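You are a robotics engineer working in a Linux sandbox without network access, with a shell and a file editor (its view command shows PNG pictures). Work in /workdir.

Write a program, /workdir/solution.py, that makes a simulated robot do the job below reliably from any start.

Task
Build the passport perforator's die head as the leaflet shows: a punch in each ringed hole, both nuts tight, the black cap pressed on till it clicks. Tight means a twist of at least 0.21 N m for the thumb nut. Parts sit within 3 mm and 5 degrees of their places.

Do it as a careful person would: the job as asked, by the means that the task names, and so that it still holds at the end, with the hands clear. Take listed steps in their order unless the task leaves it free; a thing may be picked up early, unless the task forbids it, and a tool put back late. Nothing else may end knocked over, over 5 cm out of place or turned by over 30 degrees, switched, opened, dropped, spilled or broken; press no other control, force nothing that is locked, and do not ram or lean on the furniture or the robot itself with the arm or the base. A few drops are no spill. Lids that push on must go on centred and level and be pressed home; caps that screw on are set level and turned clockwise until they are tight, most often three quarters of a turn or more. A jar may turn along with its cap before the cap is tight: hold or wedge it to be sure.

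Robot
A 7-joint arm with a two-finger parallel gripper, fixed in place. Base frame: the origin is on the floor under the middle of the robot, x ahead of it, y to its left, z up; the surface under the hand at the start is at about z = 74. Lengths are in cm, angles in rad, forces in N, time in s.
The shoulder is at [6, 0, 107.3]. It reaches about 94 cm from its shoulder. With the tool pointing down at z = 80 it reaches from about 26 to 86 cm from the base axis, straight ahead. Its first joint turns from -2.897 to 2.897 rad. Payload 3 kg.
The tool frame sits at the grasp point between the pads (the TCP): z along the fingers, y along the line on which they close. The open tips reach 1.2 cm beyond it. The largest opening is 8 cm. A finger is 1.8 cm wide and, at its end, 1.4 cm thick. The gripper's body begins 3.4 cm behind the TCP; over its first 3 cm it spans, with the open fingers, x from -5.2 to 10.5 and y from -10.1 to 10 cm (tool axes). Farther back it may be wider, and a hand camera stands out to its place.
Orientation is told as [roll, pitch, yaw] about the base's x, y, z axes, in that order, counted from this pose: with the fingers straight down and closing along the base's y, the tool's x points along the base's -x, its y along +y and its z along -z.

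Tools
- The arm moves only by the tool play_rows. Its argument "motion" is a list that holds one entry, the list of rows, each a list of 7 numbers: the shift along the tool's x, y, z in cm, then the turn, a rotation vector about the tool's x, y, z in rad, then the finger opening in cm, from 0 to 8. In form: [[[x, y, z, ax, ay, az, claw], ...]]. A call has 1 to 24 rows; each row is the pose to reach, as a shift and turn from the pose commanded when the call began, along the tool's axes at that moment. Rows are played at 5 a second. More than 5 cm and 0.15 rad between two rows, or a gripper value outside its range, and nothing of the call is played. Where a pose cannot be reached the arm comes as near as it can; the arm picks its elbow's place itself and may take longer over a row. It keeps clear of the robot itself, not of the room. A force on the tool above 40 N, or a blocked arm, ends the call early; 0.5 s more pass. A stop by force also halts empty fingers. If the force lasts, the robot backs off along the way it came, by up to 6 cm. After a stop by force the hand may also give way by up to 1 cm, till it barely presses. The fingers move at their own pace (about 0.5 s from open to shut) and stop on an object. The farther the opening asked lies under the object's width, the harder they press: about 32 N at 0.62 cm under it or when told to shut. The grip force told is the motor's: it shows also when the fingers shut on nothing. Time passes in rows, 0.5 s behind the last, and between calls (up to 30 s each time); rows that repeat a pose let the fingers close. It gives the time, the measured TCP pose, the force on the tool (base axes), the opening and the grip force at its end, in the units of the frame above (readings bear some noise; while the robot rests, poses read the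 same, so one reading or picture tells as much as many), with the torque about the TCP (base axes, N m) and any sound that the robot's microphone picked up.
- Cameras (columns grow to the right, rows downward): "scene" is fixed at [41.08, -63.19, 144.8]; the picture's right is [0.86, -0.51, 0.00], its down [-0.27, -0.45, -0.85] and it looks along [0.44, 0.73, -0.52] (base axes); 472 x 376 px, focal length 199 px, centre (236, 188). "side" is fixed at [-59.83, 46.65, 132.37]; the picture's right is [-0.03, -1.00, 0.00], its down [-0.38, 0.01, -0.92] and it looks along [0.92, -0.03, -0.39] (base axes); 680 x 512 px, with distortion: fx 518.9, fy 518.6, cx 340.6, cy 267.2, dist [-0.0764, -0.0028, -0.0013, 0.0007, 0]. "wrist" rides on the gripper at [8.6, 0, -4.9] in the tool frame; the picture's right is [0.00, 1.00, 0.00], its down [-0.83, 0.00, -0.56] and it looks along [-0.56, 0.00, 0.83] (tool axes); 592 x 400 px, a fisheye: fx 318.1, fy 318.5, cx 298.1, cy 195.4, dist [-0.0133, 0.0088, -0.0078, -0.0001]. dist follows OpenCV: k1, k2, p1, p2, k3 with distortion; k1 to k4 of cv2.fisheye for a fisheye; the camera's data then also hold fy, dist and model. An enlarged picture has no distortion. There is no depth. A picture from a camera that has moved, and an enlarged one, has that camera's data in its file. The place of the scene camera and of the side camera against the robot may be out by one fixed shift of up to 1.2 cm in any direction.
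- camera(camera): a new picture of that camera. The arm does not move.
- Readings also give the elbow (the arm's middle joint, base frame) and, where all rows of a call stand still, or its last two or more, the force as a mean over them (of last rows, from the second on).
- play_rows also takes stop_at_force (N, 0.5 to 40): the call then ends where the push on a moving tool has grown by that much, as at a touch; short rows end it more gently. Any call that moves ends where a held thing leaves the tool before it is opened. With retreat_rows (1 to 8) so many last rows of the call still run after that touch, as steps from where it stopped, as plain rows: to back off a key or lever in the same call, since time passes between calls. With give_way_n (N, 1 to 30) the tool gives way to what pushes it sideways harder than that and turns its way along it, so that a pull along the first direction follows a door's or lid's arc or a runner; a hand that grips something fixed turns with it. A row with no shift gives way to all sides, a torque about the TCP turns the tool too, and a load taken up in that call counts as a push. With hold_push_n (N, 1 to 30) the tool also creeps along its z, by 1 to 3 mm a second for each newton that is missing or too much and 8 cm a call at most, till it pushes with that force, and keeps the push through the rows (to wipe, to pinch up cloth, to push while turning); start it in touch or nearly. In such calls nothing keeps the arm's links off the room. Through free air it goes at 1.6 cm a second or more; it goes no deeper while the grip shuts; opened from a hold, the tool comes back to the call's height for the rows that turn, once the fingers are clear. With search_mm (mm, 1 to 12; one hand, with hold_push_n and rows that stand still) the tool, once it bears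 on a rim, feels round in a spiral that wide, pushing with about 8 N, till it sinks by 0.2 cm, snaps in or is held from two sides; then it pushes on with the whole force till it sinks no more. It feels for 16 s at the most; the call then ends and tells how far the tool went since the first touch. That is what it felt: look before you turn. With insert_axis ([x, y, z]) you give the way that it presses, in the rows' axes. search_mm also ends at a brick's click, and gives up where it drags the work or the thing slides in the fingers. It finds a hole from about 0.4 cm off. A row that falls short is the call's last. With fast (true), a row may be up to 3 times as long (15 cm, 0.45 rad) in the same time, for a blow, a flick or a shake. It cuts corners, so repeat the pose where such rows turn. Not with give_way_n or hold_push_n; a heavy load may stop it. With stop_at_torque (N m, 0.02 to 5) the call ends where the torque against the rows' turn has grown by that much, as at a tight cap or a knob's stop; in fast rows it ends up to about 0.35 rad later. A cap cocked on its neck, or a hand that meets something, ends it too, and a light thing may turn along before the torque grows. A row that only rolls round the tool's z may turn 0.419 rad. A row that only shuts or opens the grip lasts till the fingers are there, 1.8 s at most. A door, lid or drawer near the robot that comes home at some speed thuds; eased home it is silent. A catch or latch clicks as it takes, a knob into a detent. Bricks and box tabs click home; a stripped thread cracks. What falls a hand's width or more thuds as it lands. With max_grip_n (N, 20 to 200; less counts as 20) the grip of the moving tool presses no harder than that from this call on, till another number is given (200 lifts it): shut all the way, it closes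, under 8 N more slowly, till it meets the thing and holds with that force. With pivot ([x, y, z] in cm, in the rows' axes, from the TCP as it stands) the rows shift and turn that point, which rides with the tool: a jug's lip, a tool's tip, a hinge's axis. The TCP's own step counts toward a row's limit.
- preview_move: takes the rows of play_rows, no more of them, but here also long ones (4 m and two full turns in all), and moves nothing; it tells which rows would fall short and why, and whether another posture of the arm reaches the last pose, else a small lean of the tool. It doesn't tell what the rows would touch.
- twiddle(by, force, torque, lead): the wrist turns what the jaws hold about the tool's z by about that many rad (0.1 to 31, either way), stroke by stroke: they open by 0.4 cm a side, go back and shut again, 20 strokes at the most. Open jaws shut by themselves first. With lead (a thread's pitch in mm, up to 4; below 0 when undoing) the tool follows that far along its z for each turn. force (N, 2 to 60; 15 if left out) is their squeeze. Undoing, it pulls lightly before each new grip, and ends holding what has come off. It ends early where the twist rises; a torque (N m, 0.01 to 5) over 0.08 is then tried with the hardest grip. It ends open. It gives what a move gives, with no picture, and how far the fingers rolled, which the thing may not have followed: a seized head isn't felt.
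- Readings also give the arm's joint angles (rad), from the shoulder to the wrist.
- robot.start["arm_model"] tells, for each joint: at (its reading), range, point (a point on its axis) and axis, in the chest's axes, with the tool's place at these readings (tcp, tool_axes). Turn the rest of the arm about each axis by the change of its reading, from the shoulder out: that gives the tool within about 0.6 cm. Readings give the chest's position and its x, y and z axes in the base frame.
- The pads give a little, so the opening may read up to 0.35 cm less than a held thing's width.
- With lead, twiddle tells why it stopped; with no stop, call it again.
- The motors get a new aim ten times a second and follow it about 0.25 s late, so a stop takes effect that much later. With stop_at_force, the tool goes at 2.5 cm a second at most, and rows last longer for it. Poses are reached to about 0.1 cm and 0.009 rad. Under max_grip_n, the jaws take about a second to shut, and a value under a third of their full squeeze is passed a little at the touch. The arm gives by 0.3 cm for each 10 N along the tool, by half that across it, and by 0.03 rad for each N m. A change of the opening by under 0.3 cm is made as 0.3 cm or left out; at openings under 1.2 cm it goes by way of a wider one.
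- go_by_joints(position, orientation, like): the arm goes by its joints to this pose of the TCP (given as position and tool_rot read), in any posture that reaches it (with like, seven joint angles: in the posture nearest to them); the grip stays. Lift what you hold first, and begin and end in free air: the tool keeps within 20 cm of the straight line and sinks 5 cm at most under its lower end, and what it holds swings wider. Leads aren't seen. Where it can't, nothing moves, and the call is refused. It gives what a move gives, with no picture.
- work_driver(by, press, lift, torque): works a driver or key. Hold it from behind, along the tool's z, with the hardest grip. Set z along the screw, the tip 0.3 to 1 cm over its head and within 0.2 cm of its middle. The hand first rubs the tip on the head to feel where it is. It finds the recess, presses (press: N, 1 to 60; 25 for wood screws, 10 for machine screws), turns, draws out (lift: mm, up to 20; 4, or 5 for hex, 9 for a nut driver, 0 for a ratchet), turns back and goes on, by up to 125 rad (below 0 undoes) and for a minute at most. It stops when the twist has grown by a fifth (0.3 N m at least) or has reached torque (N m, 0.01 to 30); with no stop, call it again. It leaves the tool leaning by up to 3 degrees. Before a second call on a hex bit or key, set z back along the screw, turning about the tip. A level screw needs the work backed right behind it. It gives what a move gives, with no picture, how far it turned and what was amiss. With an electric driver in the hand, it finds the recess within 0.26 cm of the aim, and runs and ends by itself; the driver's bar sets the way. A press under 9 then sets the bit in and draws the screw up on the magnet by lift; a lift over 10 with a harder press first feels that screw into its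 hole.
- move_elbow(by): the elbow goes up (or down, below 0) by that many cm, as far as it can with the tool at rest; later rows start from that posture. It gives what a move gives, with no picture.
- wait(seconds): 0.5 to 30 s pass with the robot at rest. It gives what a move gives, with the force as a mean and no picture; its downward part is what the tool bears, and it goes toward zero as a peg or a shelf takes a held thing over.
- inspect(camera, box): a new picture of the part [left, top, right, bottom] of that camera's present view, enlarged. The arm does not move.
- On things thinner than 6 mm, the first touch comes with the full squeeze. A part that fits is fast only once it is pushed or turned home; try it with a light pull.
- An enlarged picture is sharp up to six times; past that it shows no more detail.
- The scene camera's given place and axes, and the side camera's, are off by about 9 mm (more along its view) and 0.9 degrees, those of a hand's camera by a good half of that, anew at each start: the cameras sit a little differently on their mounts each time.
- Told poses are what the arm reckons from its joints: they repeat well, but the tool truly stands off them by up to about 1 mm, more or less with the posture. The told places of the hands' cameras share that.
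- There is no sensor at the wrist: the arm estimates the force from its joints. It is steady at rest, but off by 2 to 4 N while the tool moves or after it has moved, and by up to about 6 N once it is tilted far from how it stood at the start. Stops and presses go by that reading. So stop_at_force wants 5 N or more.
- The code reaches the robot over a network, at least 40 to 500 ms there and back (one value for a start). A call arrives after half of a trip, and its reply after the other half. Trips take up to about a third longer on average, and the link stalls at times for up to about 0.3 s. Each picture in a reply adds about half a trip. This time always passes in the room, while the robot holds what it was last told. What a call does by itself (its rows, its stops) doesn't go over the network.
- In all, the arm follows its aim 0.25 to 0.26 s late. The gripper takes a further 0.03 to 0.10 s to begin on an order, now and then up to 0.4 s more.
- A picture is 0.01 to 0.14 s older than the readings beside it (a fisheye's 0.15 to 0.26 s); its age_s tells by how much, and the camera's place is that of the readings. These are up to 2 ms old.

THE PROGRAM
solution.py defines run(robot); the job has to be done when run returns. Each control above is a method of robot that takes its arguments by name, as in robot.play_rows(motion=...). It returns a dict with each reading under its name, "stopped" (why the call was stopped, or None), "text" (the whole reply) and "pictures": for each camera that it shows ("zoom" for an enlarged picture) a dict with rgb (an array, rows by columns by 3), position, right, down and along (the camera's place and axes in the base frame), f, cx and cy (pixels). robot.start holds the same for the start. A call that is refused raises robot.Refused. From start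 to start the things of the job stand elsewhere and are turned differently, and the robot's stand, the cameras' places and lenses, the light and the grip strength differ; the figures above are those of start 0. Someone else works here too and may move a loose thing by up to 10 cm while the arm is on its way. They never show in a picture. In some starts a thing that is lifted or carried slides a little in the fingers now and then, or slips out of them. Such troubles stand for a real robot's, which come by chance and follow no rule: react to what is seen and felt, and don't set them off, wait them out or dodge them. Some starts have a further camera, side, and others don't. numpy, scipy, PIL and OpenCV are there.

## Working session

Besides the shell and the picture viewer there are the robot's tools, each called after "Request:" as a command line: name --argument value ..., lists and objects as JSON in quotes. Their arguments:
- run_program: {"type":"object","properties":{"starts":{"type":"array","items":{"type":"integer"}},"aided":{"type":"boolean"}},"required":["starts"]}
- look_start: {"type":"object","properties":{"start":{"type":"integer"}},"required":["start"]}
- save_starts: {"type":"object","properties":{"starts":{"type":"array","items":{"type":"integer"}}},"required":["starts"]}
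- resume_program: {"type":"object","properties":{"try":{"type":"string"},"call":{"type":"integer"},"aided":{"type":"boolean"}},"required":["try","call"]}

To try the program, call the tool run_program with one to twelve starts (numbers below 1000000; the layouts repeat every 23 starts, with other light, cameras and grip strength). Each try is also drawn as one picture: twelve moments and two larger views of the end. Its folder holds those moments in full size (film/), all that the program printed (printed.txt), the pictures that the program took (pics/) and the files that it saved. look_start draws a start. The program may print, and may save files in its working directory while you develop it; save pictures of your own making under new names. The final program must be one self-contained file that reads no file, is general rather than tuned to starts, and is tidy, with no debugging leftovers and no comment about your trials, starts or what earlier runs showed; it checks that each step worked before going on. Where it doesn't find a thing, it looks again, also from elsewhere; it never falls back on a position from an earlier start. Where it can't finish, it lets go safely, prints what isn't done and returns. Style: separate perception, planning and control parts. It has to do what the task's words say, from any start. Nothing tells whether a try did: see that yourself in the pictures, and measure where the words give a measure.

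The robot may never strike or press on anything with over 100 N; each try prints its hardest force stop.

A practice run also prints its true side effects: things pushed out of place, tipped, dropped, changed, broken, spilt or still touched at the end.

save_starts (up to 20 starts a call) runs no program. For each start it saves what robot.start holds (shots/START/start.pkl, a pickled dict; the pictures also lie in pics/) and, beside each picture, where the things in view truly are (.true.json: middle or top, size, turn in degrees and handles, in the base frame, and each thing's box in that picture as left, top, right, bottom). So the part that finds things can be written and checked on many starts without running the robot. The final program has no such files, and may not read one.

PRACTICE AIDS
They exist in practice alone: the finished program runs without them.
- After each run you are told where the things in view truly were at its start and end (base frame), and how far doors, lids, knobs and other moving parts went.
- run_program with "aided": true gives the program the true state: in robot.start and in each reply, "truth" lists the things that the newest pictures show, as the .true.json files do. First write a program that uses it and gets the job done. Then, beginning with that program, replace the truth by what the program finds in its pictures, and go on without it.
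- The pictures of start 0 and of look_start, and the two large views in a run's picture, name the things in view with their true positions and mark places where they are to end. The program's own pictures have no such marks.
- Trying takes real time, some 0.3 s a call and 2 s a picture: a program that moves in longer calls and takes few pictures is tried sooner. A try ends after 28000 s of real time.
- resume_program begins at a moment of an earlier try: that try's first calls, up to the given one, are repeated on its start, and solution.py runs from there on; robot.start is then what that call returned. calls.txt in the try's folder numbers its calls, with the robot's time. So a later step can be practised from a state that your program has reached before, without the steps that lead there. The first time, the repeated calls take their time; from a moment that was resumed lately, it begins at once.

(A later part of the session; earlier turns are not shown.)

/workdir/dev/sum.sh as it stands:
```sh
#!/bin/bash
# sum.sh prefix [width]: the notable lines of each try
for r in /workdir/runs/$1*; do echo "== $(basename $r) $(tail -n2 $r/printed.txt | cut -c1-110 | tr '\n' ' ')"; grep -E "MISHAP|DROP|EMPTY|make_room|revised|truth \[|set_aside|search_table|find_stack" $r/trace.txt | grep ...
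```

Request:
run_program --starts '[34,35,38,1,2,4,5,6,13,17]' --aided true

```text
start 34: the program ran to its end; ended at 890 s after 458 calls; force stops 1, the hardest at 77 N; side effects: none; picture: runs/031_start34/film.png
truly, at the start (base frame, cm): die shoe middle [41.8, 54.9, 78.5], turned -29.0 degrees; die plate middle [20.2, 66.2, 75.7], turned -52.0 degrees; punch holder middle [32.7, 47.2, 74.5], turned 131.0 degrees; backing plate middle [32.0, 72.3, 75.9], turned -104.0 degrees; die punch middle [58.7, 59.6, 75.9], turned 70.0 degrees; die punch middle [49.6, 64.6, 75.9], turned 108.0 degrees; die punch middle [57.6, 39.1, 75.9], turned -14.0 degrees; die punch middle [68.1, 16.5, 75.9], turned 16.0 degrees; die punch middle [54.9, 50.4, 75.9], turned 137.0 degrees; die punch middle [49.2, 35.4, 75.9], turned -141.0 degrees; die punch middle [52.6, 24.7, 75.9], turned -44.0 degrees; die punch middle [55.0, 33.2, 75.9], turned 116.0 degrees; urethane spring middle [71.6, 23.9, 75.2], turned -14.0 degrees; urethane spring middle [77.8, 21.8, 75.2], turned -137.0 degrees; thumb nut middle [53.8, 45.0, 74.7], turned -174.0 degrees; thumb nut middle [46.9, 28.4, 74.7], turned -122.0 degrees
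truly, at the end (base frame, cm): die shoe middle [41.9, 54.8, 78.5], turned -30.0 degrees; die plate middle [41.9, 54.8, 76.1], turned -30.0 degrees; punch holder middle [41.9, 54.8, 79.4], turned 150.0 degrees; backing plate middle [41.9, 54.9, 81.7], turned -30.0 degrees; die punch middle [46.4, 54.2, 79.0], turned 82.0 degrees; die punch middle [44.7, 51.1, 79.0], turned 71.0 degrees; die punch middle [42.8, 56.3, 79.0], turned -84.0 degrees; die punch middle [41.0, 53.3, 79.0], turned -130.0 degrees; die punch middle [43.7, 53.7, 79.0], turned -60.0 degrees; die punch middle [39.2, 58.5, 79.0], turned -109.0 degrees; die punch middle [37.3, 55.4, 79.0], turned 20.0 degrees; die punch middle [40.1, 55.8, 79.0], turned 9.0 degrees; urethane spring middle [35.8, 58.3, 77.6], turned 43.0 degrees; urethane spring middle [47.9, 51.4, 77.6], turned -118.0 degrees; thumb nut middle [47.9, 51.3, 82.2], turned -175.0 degrees; thumb nut middle [35.8, 58.3, 82.2], turned -151.0 degrees
The die head is built.
calls 458 sim 890 real 1508 cpu 127 drops 0 MB 207

start 35: the program ran to its end; ended at 908 s after 440 calls; force stops 0; side effects: none; picture: runs/031_start35/film.png
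truly, at the start (base frame, cm): die shoe middle [39.7, 45.7, 78.5], turned -61.0 degrees; die plate middle [1.6, 59.6, 75.3], turned -177.0 degrees; punch holder middle [10.1, 69.4, 75.9], turned -55.0 degrees; backing plate middle [15.3, 84.2, 75.6], turned -156.0 degrees; die punch middle [25.7, 26.5, 75.9], turned -68.0 degrees; die punch middle [70.4, 37.0, 75.9], turned 76.0 degrees; die punch middle [74.4, 29.5, 75.9], turned 140.0 degrees; die punch middle [18.3, 34.9, 75.9], turned 84.0 degrees; die punch middle [30.0, 37.7, 75.9], turned 152.0 degrees; die punch middle [37.2, 31.1, 75.9], turned -73.0 degrees; die punch middle [22.3, 24.9, 75.9], turned 144.0 degrees; die punch middle [29.4, 28.3, 75.9], turned 106.0 degrees; urethane spring middle [31.9, 22.7, 75.2], turned 9.0 degrees; urethane spring middle [42.8, 30.6, 75.2], turned 161.0 degrees; thumb nut middle [62.1, 33.8, 74.7], turned -60.0 degrees; thumb nut middle [47.0, 14.7, 74.7], turned 75.0 degrees
truly, at the end (base frame, cm): die shoe middle [39.7, 45.7, 78.5], turned -61.0 degrees; die plate middle [39.8, 45.8, 76.1], turned 119.0 degrees; punch holder middle [39.8, 45.8, 79.4], turned -61.0 degrees; backing plate middle [39.8, 45.7, 81.7], turned -61.0 degrees; die punch middle [39.3, 50.2, 79.0], turned -33.0 degrees; die punch middle [38.2, 44.8, 79.0], turned -31.0 degrees; die punch middle [40.8, 43.8, 79.0], turned 114.0 degrees; die punch middle [41.3, 46.7, 79.0], turned -113.0 degrees; die punch middle [36.1, 48.5, 79.0], turned 171.0 degrees; die punch middle [38.7, 47.5, 79.0], turned 54.0 degrees; urethane spring middle [36.3, 51.9, 77.6], turned 56.0 degrees; urethane spring middle [43.2, 39.6, 77.6], turned 168.0 degrees; thumb nut middle [43.2, 39.6, 82.2], turned -124.0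 degrees; thumb nut middle [36.3, 51.9, 82.2], turned 121.0 degrees; strike cap middle [39.8, 45.7, 82.4], turned -171.0 degrees; leaflet middle [49.6, 63.0, 87.3], turned -49.0 degrees
The die head is built.
calls 440 sim 908 real 1468 cpu 150 drops 0 MB 211

start 38: the program ran to its end; ended at 1631 s after 854 calls; force stops 0; side effects: none; picture: runs/031_start38/film.png
truly, at the start (base frame, cm): die shoe middle [47.4, 35.0, 78.5], turned -54.0 degrees; die plate middle [19.9, 42.0, 74.3], turned 111.0 degrees; punch holder middle [39.1, 24.8, 74.5], turned 144.0 degrees; backing plate middle [35.9, 67.6, 76.1], turned -167.0 degrees; die punch middle [72.0, 5.7, 75.9], turned 37.0 degrees; die punch middle [64.7, 1.8, 75.9], turned 112.0 degrees; die punch middle [57.6, 22.5, 75.9], turned 62.0 degrees; die punch middle [68.0, 9.6, 75.9], turned -99.0 degrees; die punch middle [52.2, 17.8, 75.9], turned 78.0 degrees; die punch middle [56.1, 38.1, 75.9], turned -79.0 degrees; die punch middle [64.4, 23.1, 75.9], turned -114.0 degrees; die punch middle [80.8, 3.5, 75.9], turned 90.0 degrees; urethane spring middle [57.5, 15.2, 75.2], turned 9.0 degrees; urethane spring middle [51.6, 8.5, 75.2], turned 87.0 degrees; thumb nut middle [80.9, -11.3, 74.7], turned 66.0 degrees; thumb nut middle [45.0, 13.4, 74.7], turned 33.0 degrees
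truly, at the end (base frame, cm): die shoe middle [47.4, 34.9, 78.5], turned -54.0 degrees; die plate middle [47.4, 35.0, 76.1], turned 126.0 degrees; punch holder middle [47.4, 34.9, 79.4], turned 126.0 degrees; backing plate middle [47.4, 34.8, 81.7], turned 126.0 degrees; urethane spring middle [43.2, 40.6, 77.6], turned 120.0 degrees; thumb nut middle [85.0, -20.5, 75.4], turned -176.0 degrees; thumb nut middle [51.6, 29.3, 83.0], turned 49.0 degrees; strike cap middle [62.6, 12.8, 74.9], turned -2.0 degrees
Stopped, as no loose thumb nut is in sight. Not done: seat a thumb nut (1x), run down a thumb nut (2x), tighten a thumb nut (2x), seat a cap (1x), press the cap home (1x)
calls 854 sim 1630 real 1946 cpu 332 drops 0 MB 249

start 1: the program ran to its end; ended at 754 s after 365 calls; force stops 0; side effects: none; picture: runs/031_start1/film.png
truly, at the start (base frame, cm): die shoe middle [24.6, 44.4, 78.5], turned -178.0 degrees; die plate middle [7.5, 53.9, 75.1], turned 43.0 degrees; punch holder middle [12.6, 71.2, 75.9], turned -45.0 degrees; backing plate middle [3.2, 70.7, 76.2], turned 136.0 degrees; die punch middle [64.2, 34.8, 75.9], turned -35.0 degrees; die punch middle [60.1, 31.1, 75.9], turned -77.0 degrees; die punch middle [70.5, 42.0, 75.9], turned 98.0 degrees; die punch middle [74.3, 50.4, 75.9], turned -2.0 degrees; die punch middle [33.7, 24.0, 75.9], turned 152.0 degrees; die punch middle [41.2, 36.5, 75.9], turned 130.0 degrees; die punch middle [46.5, 36.1, 75.9], turned -36.0 degrees; die punch middle [33.4, 64.6, 75.9], turned -78.0 degrees; urethane spring middle [42.5, 14.6, 75.2], turned 150.0 degrees; urethane spring middle [34.6, 56.4, 75.2], turned 178.0 degrees; thumb nut middle [48.1, 26.1, 74.7], turned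 154.0 degrees; thumb nut middle [62.5, 24.0, 74.7], turned 9.0 degrees
truly, at the end (base frame, cm): die shoe middle [24.7, 44.4, 78.5], turned -178.0 degrees; die plate middle [24.8, 44.4, 76.1], turned 2.0 degrees; punch holder middle [24.7, 44.4, 79.4], turned 2.0 degrees; backing plate middle [24.8, 44.4, 81.9], turned 1.0 degrees; die punch middle [24.6, 46.2, 79.0], turned -157.0 degrees; die punch middle [24.7, 42.7, 79.0], turned 155.0 degrees; die punch middle [29.0, 42.8, 79.0], turned -91.0 degrees; die punch middle [28.8, 46.3, 79.0], turned 83.0 degrees; die punch middle [20.5, 42.6, 79.0], turned 137.0 degrees; die punch middle [20.4, 46.1, 79.0], turned -96.0 degrees; die punch middle [23.9, 44.0, 80.5], turned -65.0 degrees; die punch middle [26.7, 44.4, 79.0], turned -83.0 degrees; urethane spring middle [31.7, 44.6, 77.6], turned -166.0 degrees; urethane spring middle [17.7, 44.1, 77.6], turned -159.0 degrees; thumb nut middle [48.1, 26.1, 74.7], turned 154.0 degrees; thumb nut middle [62.5, 24.0, 74.7], turned 9.0 degrees
Stopped, as dev stop. Not done: seat a thumb nut (2x), run down a thumb nut (2x), tighten a thumb nut (2x), seat a cap (1x), press the cap home (1x)
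calls 365 sim 754 real 1172 cpu 158 drops 0 MB 214

start 2: the program ran to its end; ended at 718 s after 386 calls; force stops 0; side effects: none; picture: runs/031_start2/film.png
truly, at the start (base frame, cm): die shoe middle [49.7, 37.4, 78.5], turned -148.0 degrees; die plate middle [20.8, 47.3, 75.1], turned 93.0 degrees; punch holder middle [28.5, 57.5, 75.9], turned -37.0 degrees; backing plate middle [33.7, 64.6, 76.2], turned -37.0 degrees; die punch middle [75.8, 7.2, 75.9], turned -135.0 degrees; die punch middle [49.2, 53.8, 75.9], turned -109.0 degrees; die punch middle [41.3, 43.8, 75.9], turned -17.0 degrees; die punch middle [40.1, 21.2, 75.9], turned -48.0 degrees; die punch middle [78.4, 10.0, 75.9], turned 118.0 degrees; die punch middle [68.9, 33.6, 75.9], turned 27.0 degrees; die punch middle [52.8, 26.2, 75.9], turned -167.0 degrees; die punch middle [61.4, 21.6, 75.9], turned -57.0 degrees; urethane spring middle [58.2, 18.6, 75.2], turned 159.0 degrees; urethane spring middle [52.2, 14.0, 75.2], turned 127.0 degrees; thumb nut middle [58.5, 32.7, 74.7], turned 180.0 degrees; thumb nut middle [65.4, 14.9, 74.7], turned 119.0 degrees
truly, at the end (base frame, cm): die shoe middle [49.7, 37.4, 78.5], turned -147.0 degrees; die plate middle [49.7, 37.4, 76.1], turned 33.0 degrees; punch holder middle [49.7, 37.3, 79.4], turned 33.0 degrees; backing plate middle [49.7, 37.4, 81.7], turned -147.0 degrees; die punch middle [51.5, 38.5, 79.0], turned -102.0 degrees; die punch middle [48.8, 38.8, 79.0], turned 87.0 degrees; die punch middle [48.0, 36.2, 79.0], turned -85.0 degrees; die punch middle [47.1, 33.5, 79.0], turned -17.0 degrees; die punch middle [52.3, 41.2, 79.0], turned -117.0 degrees; die punch middle [54.2, 38.1, 79.0],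 turned 45.0 degrees; die punch middle [45.2, 36.6, 79.0], turned -55.0 degrees; die punch middle [50.6, 35.9, 79.0], turned -121.0 degrees; urethane spring middle [43.8, 33.6, 77.6], turned -174.0 degrees; urethane spring middle [55.6, 41.2, 77.6], turned 146.0 degrees; thumb nut middle [58.5, 32.7, 74.7], turned 180.0 degrees; thumb nut middle [65.4, 14.9, 74.7], turned 119.0 degrees
Stopped, as dev stop. Not done: seat a thumb nut (2x), run down a thumb nut (2x), tighten a thumb nut (2x), seat a cap (1x), press the cap home (1x)
calls 386 sim 718 real 1149 cpu 140 drops 0 MB 207

start 4: the program ran to its end; ended at 902 s after 459 calls; force stops 0; side effects: none; picture: runs/031_start4/film.png
truly, at the start (base frame, cm): die shoe middle [46.4, 43.6, 78.5], turned 132.0 degrees; die plate middle [37.4, 31.6, 74.3], turned -94.0 degrees; punch holder middle [25.0, 58.4, 75.9], turned -69.0 degrees; backing plate middle [34.8, 66.5, 76.2], turned -49.0 degrees; die punch middle [28.9, 39.8, 75.9], turned -110.0 degrees; die punch middle [82.9, 18.5, 75.9], turned -69.0 degrees; die punch middle [81.6, 25.4, 75.9], turned -25.0 degrees; die punch middle [71.0, 20.3, 75.9], turned -31.0 degrees; die punch middle [55.5, 28.5, 75.9], turned 171.0 degrees; die punch middle [62.4, 46.0, 75.9], turned -141.0 degrees; die punch middle [74.0, 23.7, 75.9], turned -95.0 degrees; urethane spring middle [52.8, 52.1, 75.2], turned 154.0 degrees; urethane spring middle [54.3, 48.1, 75.2], turned -136.0 degrees; thumb nut middle [56.1, 22.3, 74.7], turned 130.0 degrees; thumb nut middle [53.0, 11.0, 74.7], turned 82.0 degrees; strike cap middle [49.4, 16.6, 74.9], turned 28.0 degrees
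truly, at the end (base frame, cm): die shoe middle [46.4, 43.6, 78.5], turned 133.0 degrees; die plate middle [46.4, 43.7, 76.1], turned -47.0 degrees; punch holder middle [46.4, 43.6, 79.4], turned -47.0 degrees; backing plate middle [46.4, 43.6, 81.7], turned 132.0 degrees; die punch middle [50.6, 41.7, 79.0], turned 24.0 degrees; die punch middle [47.8, 42.1, 79.0], turned -48.0 degrees; die punch middle [45.0, 45.2, 79.0], turned 69.0 degrees; die punch middle [47.7, 44.8, 79.0], turned -5.0 degrees; die punch middle [45.1, 42.4, 79.0], turned -27.0 degrees; urethane spring middle [51.2, 38.4, 77.6], turned 152.0 degrees; thumb nut middle [56.1, 22.3, 74.7], turned 130.0 degrees; thumb nut middle [53.0, 11.0, 74.7], turned 82.0 degrees; strike cap middle [49.4, 16.6, 74.9], turned 28.0 degrees; leaflet middle [64.3, 64.3, 87.3], turned -45.0 degrees; punch block middle [67.2, 31.8, 75.2], turned -45.0 degrees; die plate rest middle [29.7, 61.2, 74.7], turned -38.0 degrees
Stopped, as dev stop. Not done: seat a thumb nut (2x), run down a thumb nut (2x), tighten a thumb nut (2x), seat a cap (1x), press the cap home (1x)
calls 459 sim 902 real 1388 cpu 135 drops 0 MB 218

start 5: the program ran to its end; ended at 518 s after 275 calls; force stops 0; side effects: none; picture: runs/031_start5/film.png
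truly, at the start (base frame, cm): die shoe middle [57.0, 34.5, 78.5], turned -39.0 degrees; die plate middle [27.0, 37.7, 74.3], turned -54.0 degrees; punch holder middle [43.3, 75.6, 74.5], turned 25.0 degrees; backing plate middle [53.5, 55.2, 75.8], turned -44.0 degrees; die punch middle [65.3, 25.3, 75.9], turned -45.0 degrees; die punch middle [43.7, 36.0, 75.9], turned 123.0 degrees; die punch middle [69.1, 34.2, 75.9], turned -99.0 degrees; die punch middle [73.8, -1.9, 75.9], turned -34.0 degrees; die punch middle [53.3, 15.5, 75.9], turned 147.0 degrees; die punch middle [58.9, 19.0, 75.9], turned 171.0 degrees; die punch middle [65.1, 39.8, 75.9], turned 37.0 degrees; die punch middle [49.8, 24.3, 75.9], turned 128.0 degrees; urethane spring middle [55.3, 9.4, 75.2], turned 76.0 degrees; urethane spring middle [83.5, 27.1, 75.2], turned -58.0 degrees; thumb nut middle [65.3, 15.4, 74.7], turned -135.0 degrees; thumb nut middle [75.9, 9.3, 74.7], turned 81.0 degrees
truly, at the end (base frame, cm): die shoe middle [56.9, 34.5, 78.5], turned -38.0 degrees; die plate middle [56.9, 34.5, 76.1], turned -38.0 degrees; punch holder middle [57.0, 34.5, 79.4], turned -38.0 degrees; backing plate middle [57.0, 34.5, 81.7], turned -38.0 degrees; die punch middle [55.9, 33.1, 79.0], turned -95.0 degrees; die punch middle [58.6, 33.2, 79.0], turned -170.0 degrees; die punch middle [52.6, 35.7, 79.0], turned 36.0 degrees; die punch middle [61.4, 33.3, 79.0], turned 138.0 degrees; die punch middle [58.2, 35.9, 79.0], turned 29.0 degrees; die punch middle [54.8, 38.5, 79.0], turned 78.0 degrees; urethane spring middle [51.5, 38.8, 77.6], turned 119.0 degrees; urethane spring middle [62.4, 30.1, 77.6], turned -38.0 degrees; thumb nut middle [65.3, 15.4, 74.7], turned -135.0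 degrees; thumb nut middle [75.9, 9.3, 74.7], turned 81.0 degrees; strike cap middle [86.1, 11.3, 74.9], turned 69.0 degrees; leaflet middle [74.9, 53.7, 87.3], turned -45.0 degrees
Stopped, as dev stop. Not done: seat a thumb nut (2x), run down a thumb nut (2x), tighten a thumb nut (2x), seat a cap (1x), press the cap home (1x)
calls 275 sim 518 real 913 cpu 117 drops 3 MB 215

start 6: the program ran to its end; ended at 980 s after 479 calls; force stops 0; side effects: none; picture: runs/031_start6/film.png
truly, at the start (base frame, cm): die shoe middle [38.9, 50.0, 78.5], turned 94.0 degrees; die plate middle [10.7, 62.9, 75.0], turned 101.0 degrees; punch holder middle [21.7, 69.8, 75.9], turned -42.0 degrees; backing plate middle [35.8, 79.5, 75.6], turned 57.0 degrees; die punch middle [59.2, 45.9, 75.9], turned -76.0 degrees; die punch middle [58.4, 7.0, 75.9], turned 160.0 degrees; die punch middle [47.2, 35.6, 75.9], turned -51.0 degrees; die punch middle [54.8, 15.3, 75.9], turned 32.0 degrees; die punch middle [71.5, 16.1, 75.9], turned 135.0 degrees; die punch middle [55.1, 27.3, 75.9], turned -71.0 degrees; die punch middle [55.9, 43.8, 75.9], turned -135.0 degrees; die punch middle [55.1, 51.8, 75.9], turned 25.0 degrees; urethane spring middle [38.1, 33.3, 75.2], turned 175.0 degrees; urethane spring middle [78.7, 40.6, 75.2], turned -172.0 degrees; thumb nut middle [61.0, 24.6, 74.7], turned 30.0 degrees; thumb nut middle [62.4, 14.3, 74.7], turned 48.0 degrees
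truly, at the end (base frame, cm): die shoe middle [38.8, 50.0, 78.5], turned 94.0 degrees; die plate middle [38.9, 50.0, 76.1], turned -86.0 degrees; punch holder middle [38.8, 49.9, 79.4], turned -85.0 degrees; backing plate middle [38.9, 49.9, 81.7], turned -86.0 degrees; die punch middle [37.3, 45.6, 79.0], turned -67.0 degrees; die punch middle [40.3, 54.3, 79.0], turned 153.0 degrees; die punch middle [38.7, 52.0, 79.0], turned -161.0 degrees; die punch middle [36.6, 53.9, 79.0], turned -93.0 degrees; die punch middle [39.0, 47.9, 79.0], turned -127.0 degrees; die punch middle [37.0, 49.8, 79.0], turned -93.0 degrees; die punch middle [40.6, 50.0, 79.0], turned 22.0 degrees; die punch middle [40.9, 45.9, 79.0], turned -39.0 degrees; urethane spring middle [38.3, 56.9, 77.6], turned -170.0 degrees; urethane spring middle [39.3, 43.0, 77.6], turned -88.0 degrees; thumb nut middle [38.3, 57.0, 82.2], turned 80.0 degrees; thumb nut middle [39.4, 43.0, 82.2], turned -61.0 degrees
The die head is built.
calls 479 sim 980 real 1656 cpu 171 drops 3 MB 221

start 13: the program ran to its end; ended at 1047 s after 436 calls; force stops 1, the hardest at 40 N; side effects: none; picture: runs/031_start13/film.png
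truly, at the start (base frame, cm): die shoe middle [33.4, 52.5, 78.5], turned 140.0 degrees; die plate middle [-0.6, 60.8, 75.3], turned 27.0 degrees; punch holder middle [13.7, 45.5, 74.5], turned 38.0 degrees; backing plate middle [11.9, 82.9, 76.2], turned 125.0 degrees; die punch middle [17.4, 40.4, 75.9], turned 142.0 degrees; die punch middle [24.6, 46.0, 75.9], turned 114.0 degrees; die punch middle [21.5, 35.0, 75.9], turned -69.0 degrees; die punch middle [66.2, 26.8, 75.9], turned 115.0 degrees; die punch middle [39.5, 41.2, 75.9], turned -65.0 degrees; die punch middle [58.4, 20.6, 75.9], turned -92.0 degrees; die punch middle [45.9, 17.1, 75.9], turned -160.0 degrees; die punch middle [41.0, 11.3, 75.9], turned 166.0 degrees; urethane spring middle [36.3, 38.4, 75.2], turned -157.0 degrees; urethane spring middle [62.8, 39.7, 75.2], turned -72.0 degrees; thumb nut middle [56.6, 16.3, 74.7], turned 61.0 degrees; thumb nut middle [53.4, 10.9, 74.7], turned -169.0 degrees
truly, at the end (base frame, cm): die shoe middle [33.3, 52.5, 78.5], turned 140.0 degrees; die plate middle [33.3, 52.6, 76.1], turned -40.0 degrees; punch holder middle [33.4, 52.5, 79.4], turned -40.0 degrees; backing plate middle [33.4, 52.5, 81.7], turned -40.0 degrees; die punch middle [35.1, 51.2, 79.0], turned -40.0 degrees; die punch middle [32.3, 51.2, 79.0], turned -174.0 degrees; die punch middle [35.5, 48.5, 79.0], turned 27.0 degrees; die punch middle [29.0, 53.9, 79.0], turned -58.0 degrees; die punch middle [31.8, 53.9, 79.0], turned 24.0 degrees; die punch middle [31.4, 56.6, 79.0], turned 35.0 degrees; die punch middle [34.6, 54.0, 79.0], turned 113.0 degrees; die punch middle [37.8, 51.2, 79.0], turned 54.0 degrees; urethane spring middle [28.0, 57.1, 77.6], turned -121.0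 degrees; urethane spring middle [38.7, 48.0, 77.6], turned -32.0 degrees; thumb nut middle [38.7, 48.0, 82.2], turned -57.0 degrees; thumb nut middle [28.0, 57.1, 82.2], turned -11.0 degrees
The die head is built.
calls 436 sim 1046 real 1589 cpu 165 drops 3 MB 208

start 17: the program ran to its end; ended at 1159 s after 432 calls; force stops 0; side effects: none; picture: runs/031_start17/film.png
truly, at the start (base frame, cm): die shoe middle [34.9, 51.7, 78.5], turned -46.0 degrees; die plate middle [10.0, 56.7, 75.1], turned 22.0 degrees; punch holder middle [20.0, 44.8, 74.5], turned 57.0 degrees; backing plate middle [1.8, 76.5, 75.9], turned -39.0 degrees; die punch middle [61.7, 28.2, 75.9], turned -37.0 degrees; die punch middle [40.2, 56.5, 75.9], turned 32.0 degrees; die punch middle [59.0, 46.0, 75.9], turned 59.0 degrees; die punch middle [21.4, 69.1, 75.9], turned -48.0 degrees; die punch middle [55.0, 24.3, 75.9], turned -157.0 degrees; die punch middle [73.8, 35.8, 75.9], turned -83.0 degrees; die punch middle [50.5, 26.0, 75.9], turned -79.0 degrees; die punch middle [40.6, 39.7, 75.9], turned -8.0 degrees; urethane spring middle [43.0, 20.0, 75.2], turned 11.0 degrees; urethane spring middle [44.1, 29.8, 75.2], turned -125.0 degrees; thumb nut middle [31.6, 31.5, 74.7], turned 24.0 degrees; thumb nut middle [28.9, 40.7, 74.7], turned -88.0 degrees
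truly, at the end (base frame, cm): die shoe middle [34.9, 51.7, 78.5], turned -46.0 degrees; die plate middle [12.5, 58.0, 75.0], turned 24.0 degrees; punch holder middle [20.0, 44.8, 74.5], turned 57.0 degrees; backing plate middle [1.8, 76.5, 75.9], turned -39.0 degrees; die punch middle [61.7, 28.2, 75.9], turned -37.0 degrees; die punch middle [40.2, 56.5, 75.9], turned 32.0 degrees; die punch middle [59.0, 46.0, 75.9], turned 59.0 degrees; die punch middle [21.4, 69.1, 75.9], turned -48.0 degrees; die punch middle [55.0, 24.3, 75.9], turned -157.0 degrees; die punch middle [73.8, 35.8, 75.9], turned -83.0 degrees; die punch middle [50.5, 26.0, 75.9], turned -79.0 degrees; die punch middle [40.6, 39.7, 75.9], turned -8.0 degrees; urethane spring middle [43.0, 20.0, 75.2], turned 11.0 degrees; urethane spring middle [44.1, 29.8, 75.2], turned -125.0 degrees; thumb nut middle [31.6, 31.5, 74.7], turned 24.0 degrees; thumb nut middle [28.9, 40.7, 74.7], turned -88.0 degrees
Stopped, as no loose die plate is in sight. Not done: seat a die plate (1x), seat a spring (2x), seat a punch holder (1x), seat a punch (8x), seat a backing plate (1x), seat a thumb nut (2x), run down a thumb nut (2x), tighten a thumb nut (2x), seat a cap (1x), press the cap home (1x)
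calls 432 sim 1159 real 2624 cpu 1531 drops 0 MB 273
```

```bash
cd /workdir; dev/sum.sh 031 190
```

```text
== 031_start1 Stopped, as dev stop. Not done: seat a thumb nut (2x), run down a thumb nut (2x), tighten a thumb nut (2x), se calls 365 sim 754 real 1172 cpu 158 drops 0 MB 214 
261 DROP stolen punch
269 EMPTY SEAT
269 > set_aside
275 MISHAP a part has left its seat
285 new punch@[27.72 44.14 80.2]T1.45 err [0.04 0.04 0.03]
292 > set_aside .
301 MISHAP things have moved round the punch
310 revised: gone punch@[39.43 47.44 74.3]T1.45 | new punch@[40.28 48.92 74.3]T1.45 err [0.05 0. 0.03]
318 > set_aside .
== 031_start13 The die head is built. calls 436 sim 1046 real 1589 cpu 165 drops 3 MB 208 
59 MISHAP things have moved round the spring
69 revised: gone spring@[62.86 39.76 74.] | new spring@[64.81 30.43 74.] err [0.01 0.03 0.05]
294 DROP thumb nut u 1.18 [38.76 47.98 85.95]/[1.47 0. -0.]
305 new thumb nut@[38.69 48.01 82.19] err [-0.01 -0.01 -0.06]
313 DROP thumb nut u 1.15 [28.06 57.03 86.1]/[-2.1 0. -0.]
324 new thumb nut@[28.03 57.12 82.17] err [0.03 0.09 -0.09]
416 DROP cap u 0.98 [33.38 52.58 85.84]/[-0.18 0.01 0.]
427 new cap@[33.47 52.56 81.57] err
== 031_start17 Stopped, as no loose die plate is in sight. Not done: seat a die plate (1x), seat a spring (2x), seat a punch  calls 432 sim 1159 real 2624 cpu 1531 drops 0 MB 273 
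39 MISHAP no loose die plate is in sight
49 new thumb nut@[29.17 41.1 74.] err [0.27 0.4 0.05] thumb nut@[21.62 44.25 77.08]T1.57 err [-6.63 3.18 2.38] | missing ['punch block', 'punch holder', 'backing plate', 'die plate', 'spring
49 truth [([20.0, 44.8, 74.5], 0)]
49 truth [([1.8, 76.5, 75.9], 7)]
49 truth [([10.0, 56.7, 75.1], 9)]
49 truth [([43.0, 20.0, 75.2], 0), ([44.1, 29.8, 75.2], 0)]
49 truth []
49 truth [([61.7, 28.2, 75.9], 0), ([40.2, 56.5, 75.9], 0), ([59.0, 46.0, 75.9], 0), ([21.4, 69.1, 75.9], 0), ([55.0, 24.3, 75.9], 0), ([73.8, 35.8, 75.9], 0), ([50.5, 26.0, 75.9], 0), ([40.
49 > search_table
87 revised: gone thumb nut@[29.17 41.1 74.] thumb nut@[21.62 44.25 77.08]T1.57 | new spring@[44.09 19.66 75.]T1.57 err [-0.01 0.26 -0.2] punch@[21.49 69.28 73.08] err [0.1 0.19 -0.92] punch@
87 truth [([20.0, 44.8, 74.5], 0)]
87 truth [([1.8, 76.5, 75.9], 7)]
87 truth [([10.0, 56.7, 75.1], 9)]
87 truth [([44.1, 29.8, 75.2], 0)]
87 truth []
87 truth [([31.6, 31.5, 74.7], 0), ([28.9, 40.7, 74.7], 0)]
87 truth [([61.7, 28.2, 75.9], 0), ([40.2, 56.5, 75.9], 0), ([59.0, 46.0, 75.9], 0), ([21.4, 69.1, 75.9], 0), ([55.0, 24.3, 75.9], 0), ([73.8, 35.8, 75.9], 0), ([50.5, 26.0, 75.9], 0), ([40.
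87 MISHAP no loose die plate is in sight
99 revised: gone punch@[40.43 56.44 72.95] | new die plate@[18.55 57.87 78.93]T0.63 err [8.43 1.3 4.07] thumb nut@[29.36 41.53 74.] err [0.46 0.83 0.05] thumb nut@[21.62 44.36 77.01]T1.55 er
99 truth [([20.0, 44.8, 74.5], 0)]
99 truth [([1.8, 76.5, 75.9], 7)]
99 truth [([44.1, 29.8, 75.2], 0)]
99 truth []
99 truth [([61.7, 28.2, 75.9], 0), ([40.2, 56.5, 75.9], 0), ([59.0, 46.0, 75.9], 0), ([21.4, 69.1, 75.9], 0), ([55.0, 24.3, 75.9], 0), ([73.8, 35.8, 75.9], 0), ([50.5, 26.0, 75.9], 0), ([40.
99 > search_table
137 revised: gone spring@[44.09 19.66 75.]T1.57 die plate@[18.55 57.87 78.93]T0.63 thumb nut@[29.36 41.53 74.] thumb nut@[21.62 44.36 77.01]T1.55 | new cap@[39.37 33.76 74.] err | missing ['
137 truth [([20.0, 44.8, 74.5], 0)]
137 truth [([1.8, 76.5, 75.9], 7)]
137 truth [([10.0, 56.7, 75.1], 9)]
137 truth [([43.0, 20.0, 75.2], 0), ([44.1, 29.8, 75.2], 0)]
137 truth [([31.6, 31.5, 74.7], 0), ([28.9, 40.7, 74.7], 0)]
137 truth [([61.7, 28.2, 75.9], 0), ([40.2, 56.5, 75.9], 0), ([59.0, 46.0, 75.9], 0), ([21.4, 69.1, 75.9], 0), ([55.0, 24.3, 75.9], 0), ([73.8, 35.8, 75.9], 0), ([50.5, 26.0, 75.9], 0), ([40
137 MISHAP no loose die plate is in sight
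149 new thumb nut@[29.12 41.21 74.] err [0.22 0.51 0.05] | missing ['punch block', 'punch holder', 'backing plate', 'die plate', 'spring', 'plate rest', 'thumb nut', 'punch']
149 truth [([20.0, 44.8, 74.5], 0)]
149 truth [([1.8, 76.5, 75.9], 7)]
149 truth [([10.0, 56.7, 75.1], 9)]
149 truth [([43.0, 20.0, 75.2], 0), ([44.1, 29.8, 75.2], 0)]
149 truth [([31.6, 31.5, 74.7], 0)]
149 truth [([61.7, 28.2, 75.9], 0), ([40.2, 56.5, 75.9], 0), ([59.0, 46.0, 75.9], 0), ([21.4, 69.1, 75.9], 0), ([55.0, 24.3, 75.9], 0), ([73.8, 35.8, 75.9], 0), ([50.5, 26.0, 75.9], 0), ([40
149 > search_table
187 revised: gone thumb nut@[29.12 41.21 74.] | new | missing ['punch block', 'punch holder', 'backing plate', 'die plate', 'spring', 'plate rest', 'thumb nut', 'punch']
187 truth [([20.0, 44.8, 74.5], 0)]
187 truth [([1.8, 76.5, 75.9], 7)]
187 truth [([10.0, 56.7, 75.1], 9)]
187 truth [([43.0, 20.0, 75.2], 0), ([44.1, 29.8, 75.2], 0)]
187 truth [([31.6, 31.5, 74.7], 0), ([28.9, 40.7, 74.7], 0)]
187 truth [([61.7, 28.2, 75.9], 0), ([40.2, 56.5, 75.9], 0), ([59.0, 46.0, 75.9], 0), ([21.4, 69.1, 75.9], 0), ([55.0, 24.3, 75.9], 0), ([73.8, 35.8, 75.9], 0), ([50.5, 26.0, 75.9], 0), ([40
187 MISHAP no loose die plate is in sight
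199 new thumb nut@[29.45 41.52 74.] err [0.55 0.82 0.05] thumb nut@[21.64 44.38 76.96]T1.55 err [-6.63 3.28 2.28] | missing ['punch block', 'punch holder', 'backing plate', 'die plate', 'spr
199 truth [([20.0, 44.8, 74.5], 0)]
199 truth [([1.8, 76.5, 75.9], 7)]
199 truth [([10.0, 56.7, 75.1], 9)]
199 truth [([43.0, 20.0, 75.2], 0), ([44.1, 29.8, 75.2], 0)]
199 truth [([61.7, 28.2, 75.9], 0), ([40.2, 56.5, 75.9], 0), ([59.0, 46.0, 75.9], 0), ([21.4, 69.1, 75.9], 0), ([55.0, 24.3, 75.9], 0), ([73.8, 35.8, 75.9], 0), ([50.5, 26.0, 75.9], 0), ([40
199 > search_table
237 revised: gone punch@[1.63 76.82 71.2] cap@[39.35 33.61 74.] thumb nut@[29.45 41.52 74.] thumb nut@[21.64 44.38 76.96]T1.55 | new | missing ['punch block', 'punch holder', 'backing plate'
237 truth [([20.0, 44.8, 74.5], 0)]
237 truth [([1.8, 76.5, 75.9], 7)]
237 truth [([10.0, 56.7, 75.1], 9)]
237 truth [([43.0, 20.0, 75.2], 0), ([44.1, 29.8, 75.2], 0)]
237 truth []
237 truth [([31.6, 31.5, 74.7], 0), ([28.9, 40.7, 74.7], 0)]
237 truth [([61.7, 28.2, 75.9], 0), ([40.2, 56.5, 75.9], 0), ([59.0, 46.0, 75.9], 0), ([21.4, 69.1, 75.9], 0), ([55.0, 24.3, 75.9], 0), ([73.8, 35.8, 75.9], 0), ([50.5, 26.0, 75.9], 0), ([40
237 MISHAP no loose die plate is in sight
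249 > find_stack 4v [9.29 25.72] [61.29 77.72]
249 new thumb nut@[29.15 41.08 74.] err [0.25 0.38 0.05] thumb nut@[20.92 43.2 75.39]T1.57 err [-7.34 2.11 0.69] | missing ['punch block', 'punch holder', 'backing plate', 'die plate', 'spri
249 truth [([20.0, 44.8, 74.5], 0)]
249 truth [([1.8, 76.5, 75.9], 7)]
249 truth [([10.0, 56.7, 75.1], 9)]
249 truth [([43.0, 20.0, 75.2], 0), ([44.1, 29.8, 75.2], 0)]
249 truth []
249 truth [([61.7, 28.2, 75.9], 0), ([40.2, 56.5, 75.9], 0), ([59.0, 46.0, 75.9], 0), ([21.4, 69.1, 75.9], 0), ([55.0, 24.3, 75.9], 0), ([73.8, 35.8, 75.9], 0), ([50.5, 26.0, 75.9], 0), ([40
249 > search_table
287 revised: gone thumb nut@[29.15 41.08 74.] thumb nut@[20.92 43.2 75.39]T1.57 | new | missing ['punch block', 'punch holder', 'backing plate', 'die plate', 'spring', 'cap', 'plate rest', '
287 truth [([20.0, 44.8, 74.5], 0)]
287 truth [([1.8, 76.5, 75.9], 7)]
287 truth [([10.0, 56.7, 75.1], 9)]
287 truth [([43.0, 20.0, 75.2], 0), ([44.1, 29.8, 75.2], 0)]
287 truth []
287 truth [([31.6, 31.5, 74.7], 0), ([28.9, 40.7, 74.7], 0)]
287 truth [([61.7, 28.2, 75.9], 0), ([40.2, 56.5, 75.9], 0), ([59.0, 46.0, 75.9], 0), ([21.4, 69.1, 75.9], 0), ([55.0, 24.3, 75.9], 0), ([73.8, 35.8, 75.9], 0), ([50.5, 26.0, 75.9], 0), ([40
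287 MISHAP no loose die plate is in sight
297 new cap@[39.96 35.85 75.4]T1.57 err thumb nut@[29.41 41.53 74.] err [0.51 0.83 0.05] thumb nut@[22.44 42.75 75.39]T1.57 err [-7.1 2.45 0.69] | missing ['punch block', 'punch holder', 'ba
297 truth [([20.0, 44.8, 74.5], 0)]
297 truth [([1.8, 76.5, 75.9], 7)]
297 truth [([10.0, 56.7, 75.1], 9)]
297 truth [([43.0, 20.0, 75.2], 0), ([44.1, 29.8, 75.2], 0)]
297 truth [([61.7, 28.2, 75.9], 0), ([40.2, 56.5, 75.9], 0), ([59.0, 46.0, 75.9], 0), ([21.4, 69.1, 75.9], 0), ([55.0, 24.3, 75.9], 0), ([73.8, 35.8, 75.9], 0), ([50.5, 26.0, 75.9], 0), ([40
297 > search_table
335 revised: gone cap@[39.96 35.85 75.4]T1.57 thumb nut@[29.41 41.53 74.] thumb nut@[22.44 42.75 75.39]T1.57 | new die plate@[8.15 56.26 73.78]T0.09 err [-1.84 -0.46 -1.03] cap@[39.38 33.58 
335 truth [([20.0, 44.8, 74.5], 0)]
335 truth [([1.8, 76.5, 75.9], 7)]
335 truth [([43.0, 20.0, 75.2], 0), ([44.1, 29.8, 75.2], 0)]
335 truth [([31.6, 31.5, 74.7], 0), ([28.9, 40.7, 74.7], 0)]
335 truth [([61.7, 28.2, 75.9], 0), ([40.2, 56.5, 75.9], 0), ([59.0, 46.0, 75.9], 0), ([21.4, 69.1, 75.9], 0), ([55.0, 24.3, 75.9], 0), ([73.8, 35.8, 75.9], 0), ([50.5, 26.0, 75.9], 0), ([40
349 new backing plate@[2.28 75.09 75.12]T0.17 err [0.42 -1.3 -0.02] plate rest@[6.92 66.93 74.] err thumb nut@[28.17 41.24 74.] err [-0.73 0.54 0.05] | missing ['punch block', 'punch holder'
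349 truth [([20.0, 44.8, 74.5], 0)]
349 truth [([43.0, 20.0, 75.2], 0), ([44.1, 29.8, 75.2], 0)]
349 truth [([31.6, 31.5, 74.7], 0), ([28.9, 40.7, 74.7], 0)]
349 truth [([61.7, 28.2, 75.9], 0), ([40.2, 56.5, 75.9], 0), ([59.0, 46.0, 75.9], 0), ([21.4, 69.1, 75.9], 0), ([55.0, 24.3, 75.9], 0), ([73.8, 35.8, 75.9], 0), ([50.5, 26.0, 75.9], 0), ([40
349 MISHAP the die plate can't be grasped
358 revised: gone plate rest@[6.92 66.93 74.] | new punch holder@[16.16 47.24 78.01]T1.43 err [-3.42 2.18 3.58] | missing ['punch block', 'spring', 'plate rest', 'thumb nut', 'punch']
358 truth [([43.0, 20.0, 75.2], 0), ([44.1, 29.8, 75.2], 0)]
358 truth [([31.6, 31.5, 74.7], 0), ([28.9, 40.7, 74.7], 0)]
358 truth [([61.7, 28.2, 75.9], 0), ([40.2, 56.5, 75.9], 0), ([59.0, 46.0, 75.9], 0), ([21.4, 69.1, 75.9], 0), ([55.0, 24.3, 75.9], 0), ([73.8, 35.8, 75.9], 0), ([50.5, 26.0, 75.9], 0), ([40
367 revised: gone thumb nut@[28.17 41.24 74.] | new thumb nut@[19.96 38.89 75.39]T1.57 err [-9.58 -1.42 0.69] thumb nut@[29.13 41.06 74.] err [0.23 0.36 0.05] | missing ['punch block', 'spri
367 truth [([43.0, 20.0, 75.2], 0), ([44.1, 29.8, 75.2], 0)]
367 truth [([61.7, 28.2, 75.9], 0), ([40.2, 56.5, 75.9], 0), ([59.0, 46.0, 75.9], 0), ([21.4, 69.1, 75.9], 0), ([55.0, 24.3, 75.9], 0), ([73.8, 35.8, 75.9], 0), ([50.5, 26.0, 75.9], 0), ([40
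367 > search_table
404 revised: gone punch holder@[16.16 47.24 78.01]T1.43 thumb nut@[19.96 38.89 75.39]T1.57 thumb nut@[29.13 41.06 74.] | new spring@[43.49 21.04 75.]T1.57 err [0.18 -0.17 -0.2] | missing ['p
404 truth [([20.0, 44.8, 74.5], 0)]
404 truth [([44.1, 29.8, 75.2], 0)]
404 truth [([31.6, 31.5, 74.7], 0), ([28.9, 40.7, 74.7], 0)]
404 truth [([61.7, 28.2, 75.9], 0), ([40.2, 56.5, 75.9], 0), ([59.0, 46.0, 75.9], 0), ([21.4, 69.1, 75.9], 0), ([55.0, 24.3, 75.9], 0), ([73.8, 35.8, 75.9], 0), ([50.5, 26.0, 75.9], 0), ([40
418 new punch holder@[16.33 47.27 78.02]T1.45 err [-3.25 2.2 3.58] plate rest@[35.91 52.89 74.] err thumb nut@[28.59 41.17 75.5]T3.14 err [-0.31 0.47 0.05] | missing ['punch block', 'spring'
418 truth [([44.1, 29.8, 75.2], 0)]
418 truth [([31.6, 31.5, 74.7], 0)]
418 truth [([61.7, 28.2, 75.9], 0), ([40.2, 56.5, 75.9], 0), ([59.0, 46.0, 75.9], 0), ([21.4, 69.1, 75.9], 0), ([55.0, 24.3, 75.9], 0), ([73.8, 35.8, 75.9], 0), ([50.5, 26.0, 75.9], 0), ([40
430 revised: gone punch@[21.67 69.27 72.81] die plate@[9.67 56.96 73.61]T0.11 | new | missing ['punch block', 'die plate', 'spring', 'thumb nut', 'punch']
430 truth [([12.5, 58.0, 75.0], 8)]
430 truth [([44.1, 29.8, 75.2], 0)]
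430 truth [([31.6, 31.5, 74.7], 0)]
430 truth [([61.7, 28.2, 75.9], 0), ([40.2, 56.5, 75.9], 0), ([59.0, 46.0, 75.9], 0), ([21.4, 69.1, 75.9], 0), ([55.0, 24.3, 75.9], 0), ([73.8, 35.8, 75.9], 0), ([50.5, 26.0, 75.9], 0), ([40
430 MISHAP no loose die plate is in sight
== 031_start2 Stopped, as dev stop. Not done: seat a thumb nut (2x), run down a thumb nut (2x), tighten a thumb nut (2x), se calls 386 sim 718 real 1149 cpu 140 drops 0 MB 207 
80 EMPTY SEAT
80 > set_aside
85 MISHAP a part has left its seat
94 new spring@[43.86 33.65 76.4] err [-0.04 0.05 0.05]
202 DROP stolen punch
211 EMPTY SEAT
211 > set_aside
216 MISHAP a part has left its seat
226 new | missing ['punch']
226 truth [([52.7, 39.6, 81.8], 2)]
235 new punch@[52.72 39.63 79.89] err [0.02 0.03 -0.01]
331 DROP stolen punch
339 EMPTY SEAT
339 > set_aside
344 MISHAP a part has left its seat
353 new punch@[47.7 35.7 79.83] err [0. -0. -0.07]
== 031_start34 The die head is built. calls 458 sim 890 real 1508 cpu 127 drops 0 MB 207 
146 MISHAP the punch slipped out of the fingers
156 new punch@[54.88 50.44 74.] err [-0.02 -0.06 0.]
230 MISHAP the punch slipped out of the fingers
240 new punch@[48.37 34.9 74.3]T1.45 err [-0.01 -0.01 0.03]
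298 MISHAP the thumb nut slipped out of the fingers
309 new thumb nut@[53.69 45.04 74.] err [-0.01 0.04 0.05]
== 031_start35 The die head is built. calls 440 sim 908 real 1468 cpu 150 drops 0 MB 211 
284 MISHAP the thumb nut slipped out of the fingers
294 new thumb nut@[46.23 15.1 74.] err [-0.07 -0. 0.05]
296 MISHAP things have moved round the thumb nut
305 revised: gone thumb nut@[46.23 15.1 74.] | new thumb nut@[39.67 11.78 74.] err [-0.03 -0.02 0.05]
== 031_start38 Stopped, as no loose thumb nut is in sight. Not done: seat a thumb nut (1x), run down a thumb nut (2x), tighte calls 854 sim 1630 real 1946 cpu 332 drops 0 MB 249 
95 MISHAP things have moved round the punch holder
105 revised: gone punch holder@[39.12 24.83 73.97] | new punch holder@[33.74 31.15 74.01] err [-0.06 0.05 0.01]
250 MISHAP the punch slipped out of the fingers
260 new punch@[51.29 18.89 74.3]T1.45 err [0. -0.02 0.03]
268 > set_aside .
304 EMPTY SEAT
304 > set_aside
306 MISHAP the backing plate slipped out of the fingers
316 new backing plate@[38.16 26.36 73.94] err [-0.03 -0.03 -0.09] punch@[45.88 33.89 77.05] err [-0.12 -0.01 -0.05]
325 EMPTY SEAT
325 > set_aside
330 MISHAP a part has left its seat
340 new punch@[46.06 34.2 77.01]T0.08 err [0.01 0.15 -0.1]
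366 EMPTY SEAT
366 > set_aside
371 MISHAP a part has left its seat
380 new punch@[46.19 33.88 76.99]T0.05 err [-0.01 0.06 -0.11]
402 MISHAP the thumb nut slipped out of the fingers
414 new | missing ['thumb nut']
414 truth [([85.0, -20.5, 75.4], 94)]
424 new | missing ['thumb nut']
424 truth [([85.0, -20.5, 75.4], 94)]
424 > search_table
462 new | missing ['thumb nut']
462 truth [([85.0, -20.5, 75.4], 94)]
483 MISHAP no loose thumb nut is in sight
493 new | missing ['thumb nut']
493 truth [([85.0, -20.5, 75.4], 94)]
493 > search_table
531 new | missing ['thumb nut']
531 truth [([85.0, -20.5, 75.4], 94)]
531 MISHAP no loose thumb nut is in sight
545 new | missing ['thumb nut']
545 truth [([85.0, -20.5, 75.4], 94)]
545 > search_table
583 new | missing ['thumb nut']
583 truth [([85.0, -20.5, 75.4], 94)]
583 MISHAP no loose thumb nut is in sight
597 new | missing ['thumb nut']
597 truth [([85.0, -20.5, 75.4], 94)]
597 > search_table
635 new | missing ['thumb nut']
635 truth [([85.0, -20.5, 75.4], 94)]
635 MISHAP no loose thumb nut is in sight
649 new | missing ['thumb nut']
649 truth [([85.0, -20.5, 75.4], 94)]
649 > search_table
687 new thumb nut@[85.03 -20.88 74.] err [0.03 -0.38 -0.65]
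690 MISHAP things have moved round the thumb nut
701 revised: gone thumb nut@[85.03 -20.88 74.] | new | missing ['thumb nut']
701 truth [([85.0, -20.5, 75.4], 94)]
711 new | missing ['thumb nut']
711 truth [([85.0, -20.5, 75.4], 94)]
711 > search_table
748 new | missing ['thumb nut']
748 truth [([85.0, -20.5, 75.4], 94)]
748 MISHAP no loose thumb nut is in sight
762 new | missing ['thumb nut']
762 truth [([85.0, -20.5, 75.4], 94)]
762 > search_table
800 new | missing ['thumb nut']
800 truth [([85.0, -20.5, 75.4], 94)]
800 MISHAP no loose thumb nut is in sight
814 new | missing ['thumb nut']
814 truth [([85.0, -20.5, 75.4], 94)]
814 > search_table
852 new | missing ['thumb nut']
852 truth [([85.0, -20.5, 75.4], 94)]
852 MISHAP no loose thumb nut is in sight
== 031_start4 Stopped, as dev stop. Not done: seat a thumb nut (2x), run down a thumb nut (2x), tighten a thumb nut (2x), se calls 459 sim 902 real 1388 cpu 135 drops 0 MB 218 
233 DROP stolen punch
242 EMPTY SEAT
242 > set_aside
247 MISHAP a part has left its seat
257 new punch@[44.99 43.59 79.89] err [-0.01 -0.01 -0.01]
322 DROP stolen punch
330 EMPTY SEAT
330 > set_aside
336 MISHAP a part has left its seat
345 new punch@[46.08 46.61 80.15]T1.45 err [-0.11 0.04 0.08]
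352 > set_aside .
385 MISHAP the punch doesn't go home
401 MISHAP the punch doesn't go home
402 > set_aside .
409 MISHAP things have moved round the punch
419 revised: gone punch@[46.33 22.09 74.] | new punch@[45.79 21.36 74.3]T1.45 err [-0.02 0.07 0.03]
== 031_start5 Stopped, as dev stop. Not done: seat a thumb nut (2x), run down a thumb nut (2x), tighten a thumb nut (2x), se calls 275 sim 518 real 913 cpu 117 drops 3 MB 215 
155 DROP punch u 1.13 [55.37 35.84 85.21]/[-0.68 0. 0.01]
167 new punch@[55.46 35.87 77.02] err [0.04 0.05 -0.08]
226 DROP punch u 1.18 [59.12 30.66 85.25]/[-1.02 -0. -0.]
238 new punch@[59.22 30.51 77.] err [0.11 0.02 -0.1]
246 DROP punch u 1.10 [61.37 33.37 85.13]/[2.55 -0. -0.]
258 new punch@[61.38 33.34 77.03] err [-0.01 0.05 -0.07]
== 031_start6 The die head is built. calls 479 sim 980 real 1656 cpu 171 drops 3 MB 221 
280 DROP thumb nut u 0.62 [45.38 39.6 86.03]/[1.37 0. 0.]
291 new thumb nut@[47.29 38.12 74.] err [-0.11 -0.08 0.05]
316 DROP thumb nut u 0.80 [38.21 56.89 85.92]/[2.87 -0. 0.]
327 new thumb nut@[40.05 53.8 81.44] err [-0.15 -0.1 -0.01]
442 DROP cap u 0.72 [38.8 49.89 87.74]/[-0.71 0.01 0.]
454 new cap@[40.2 48.05 81.38] err
```

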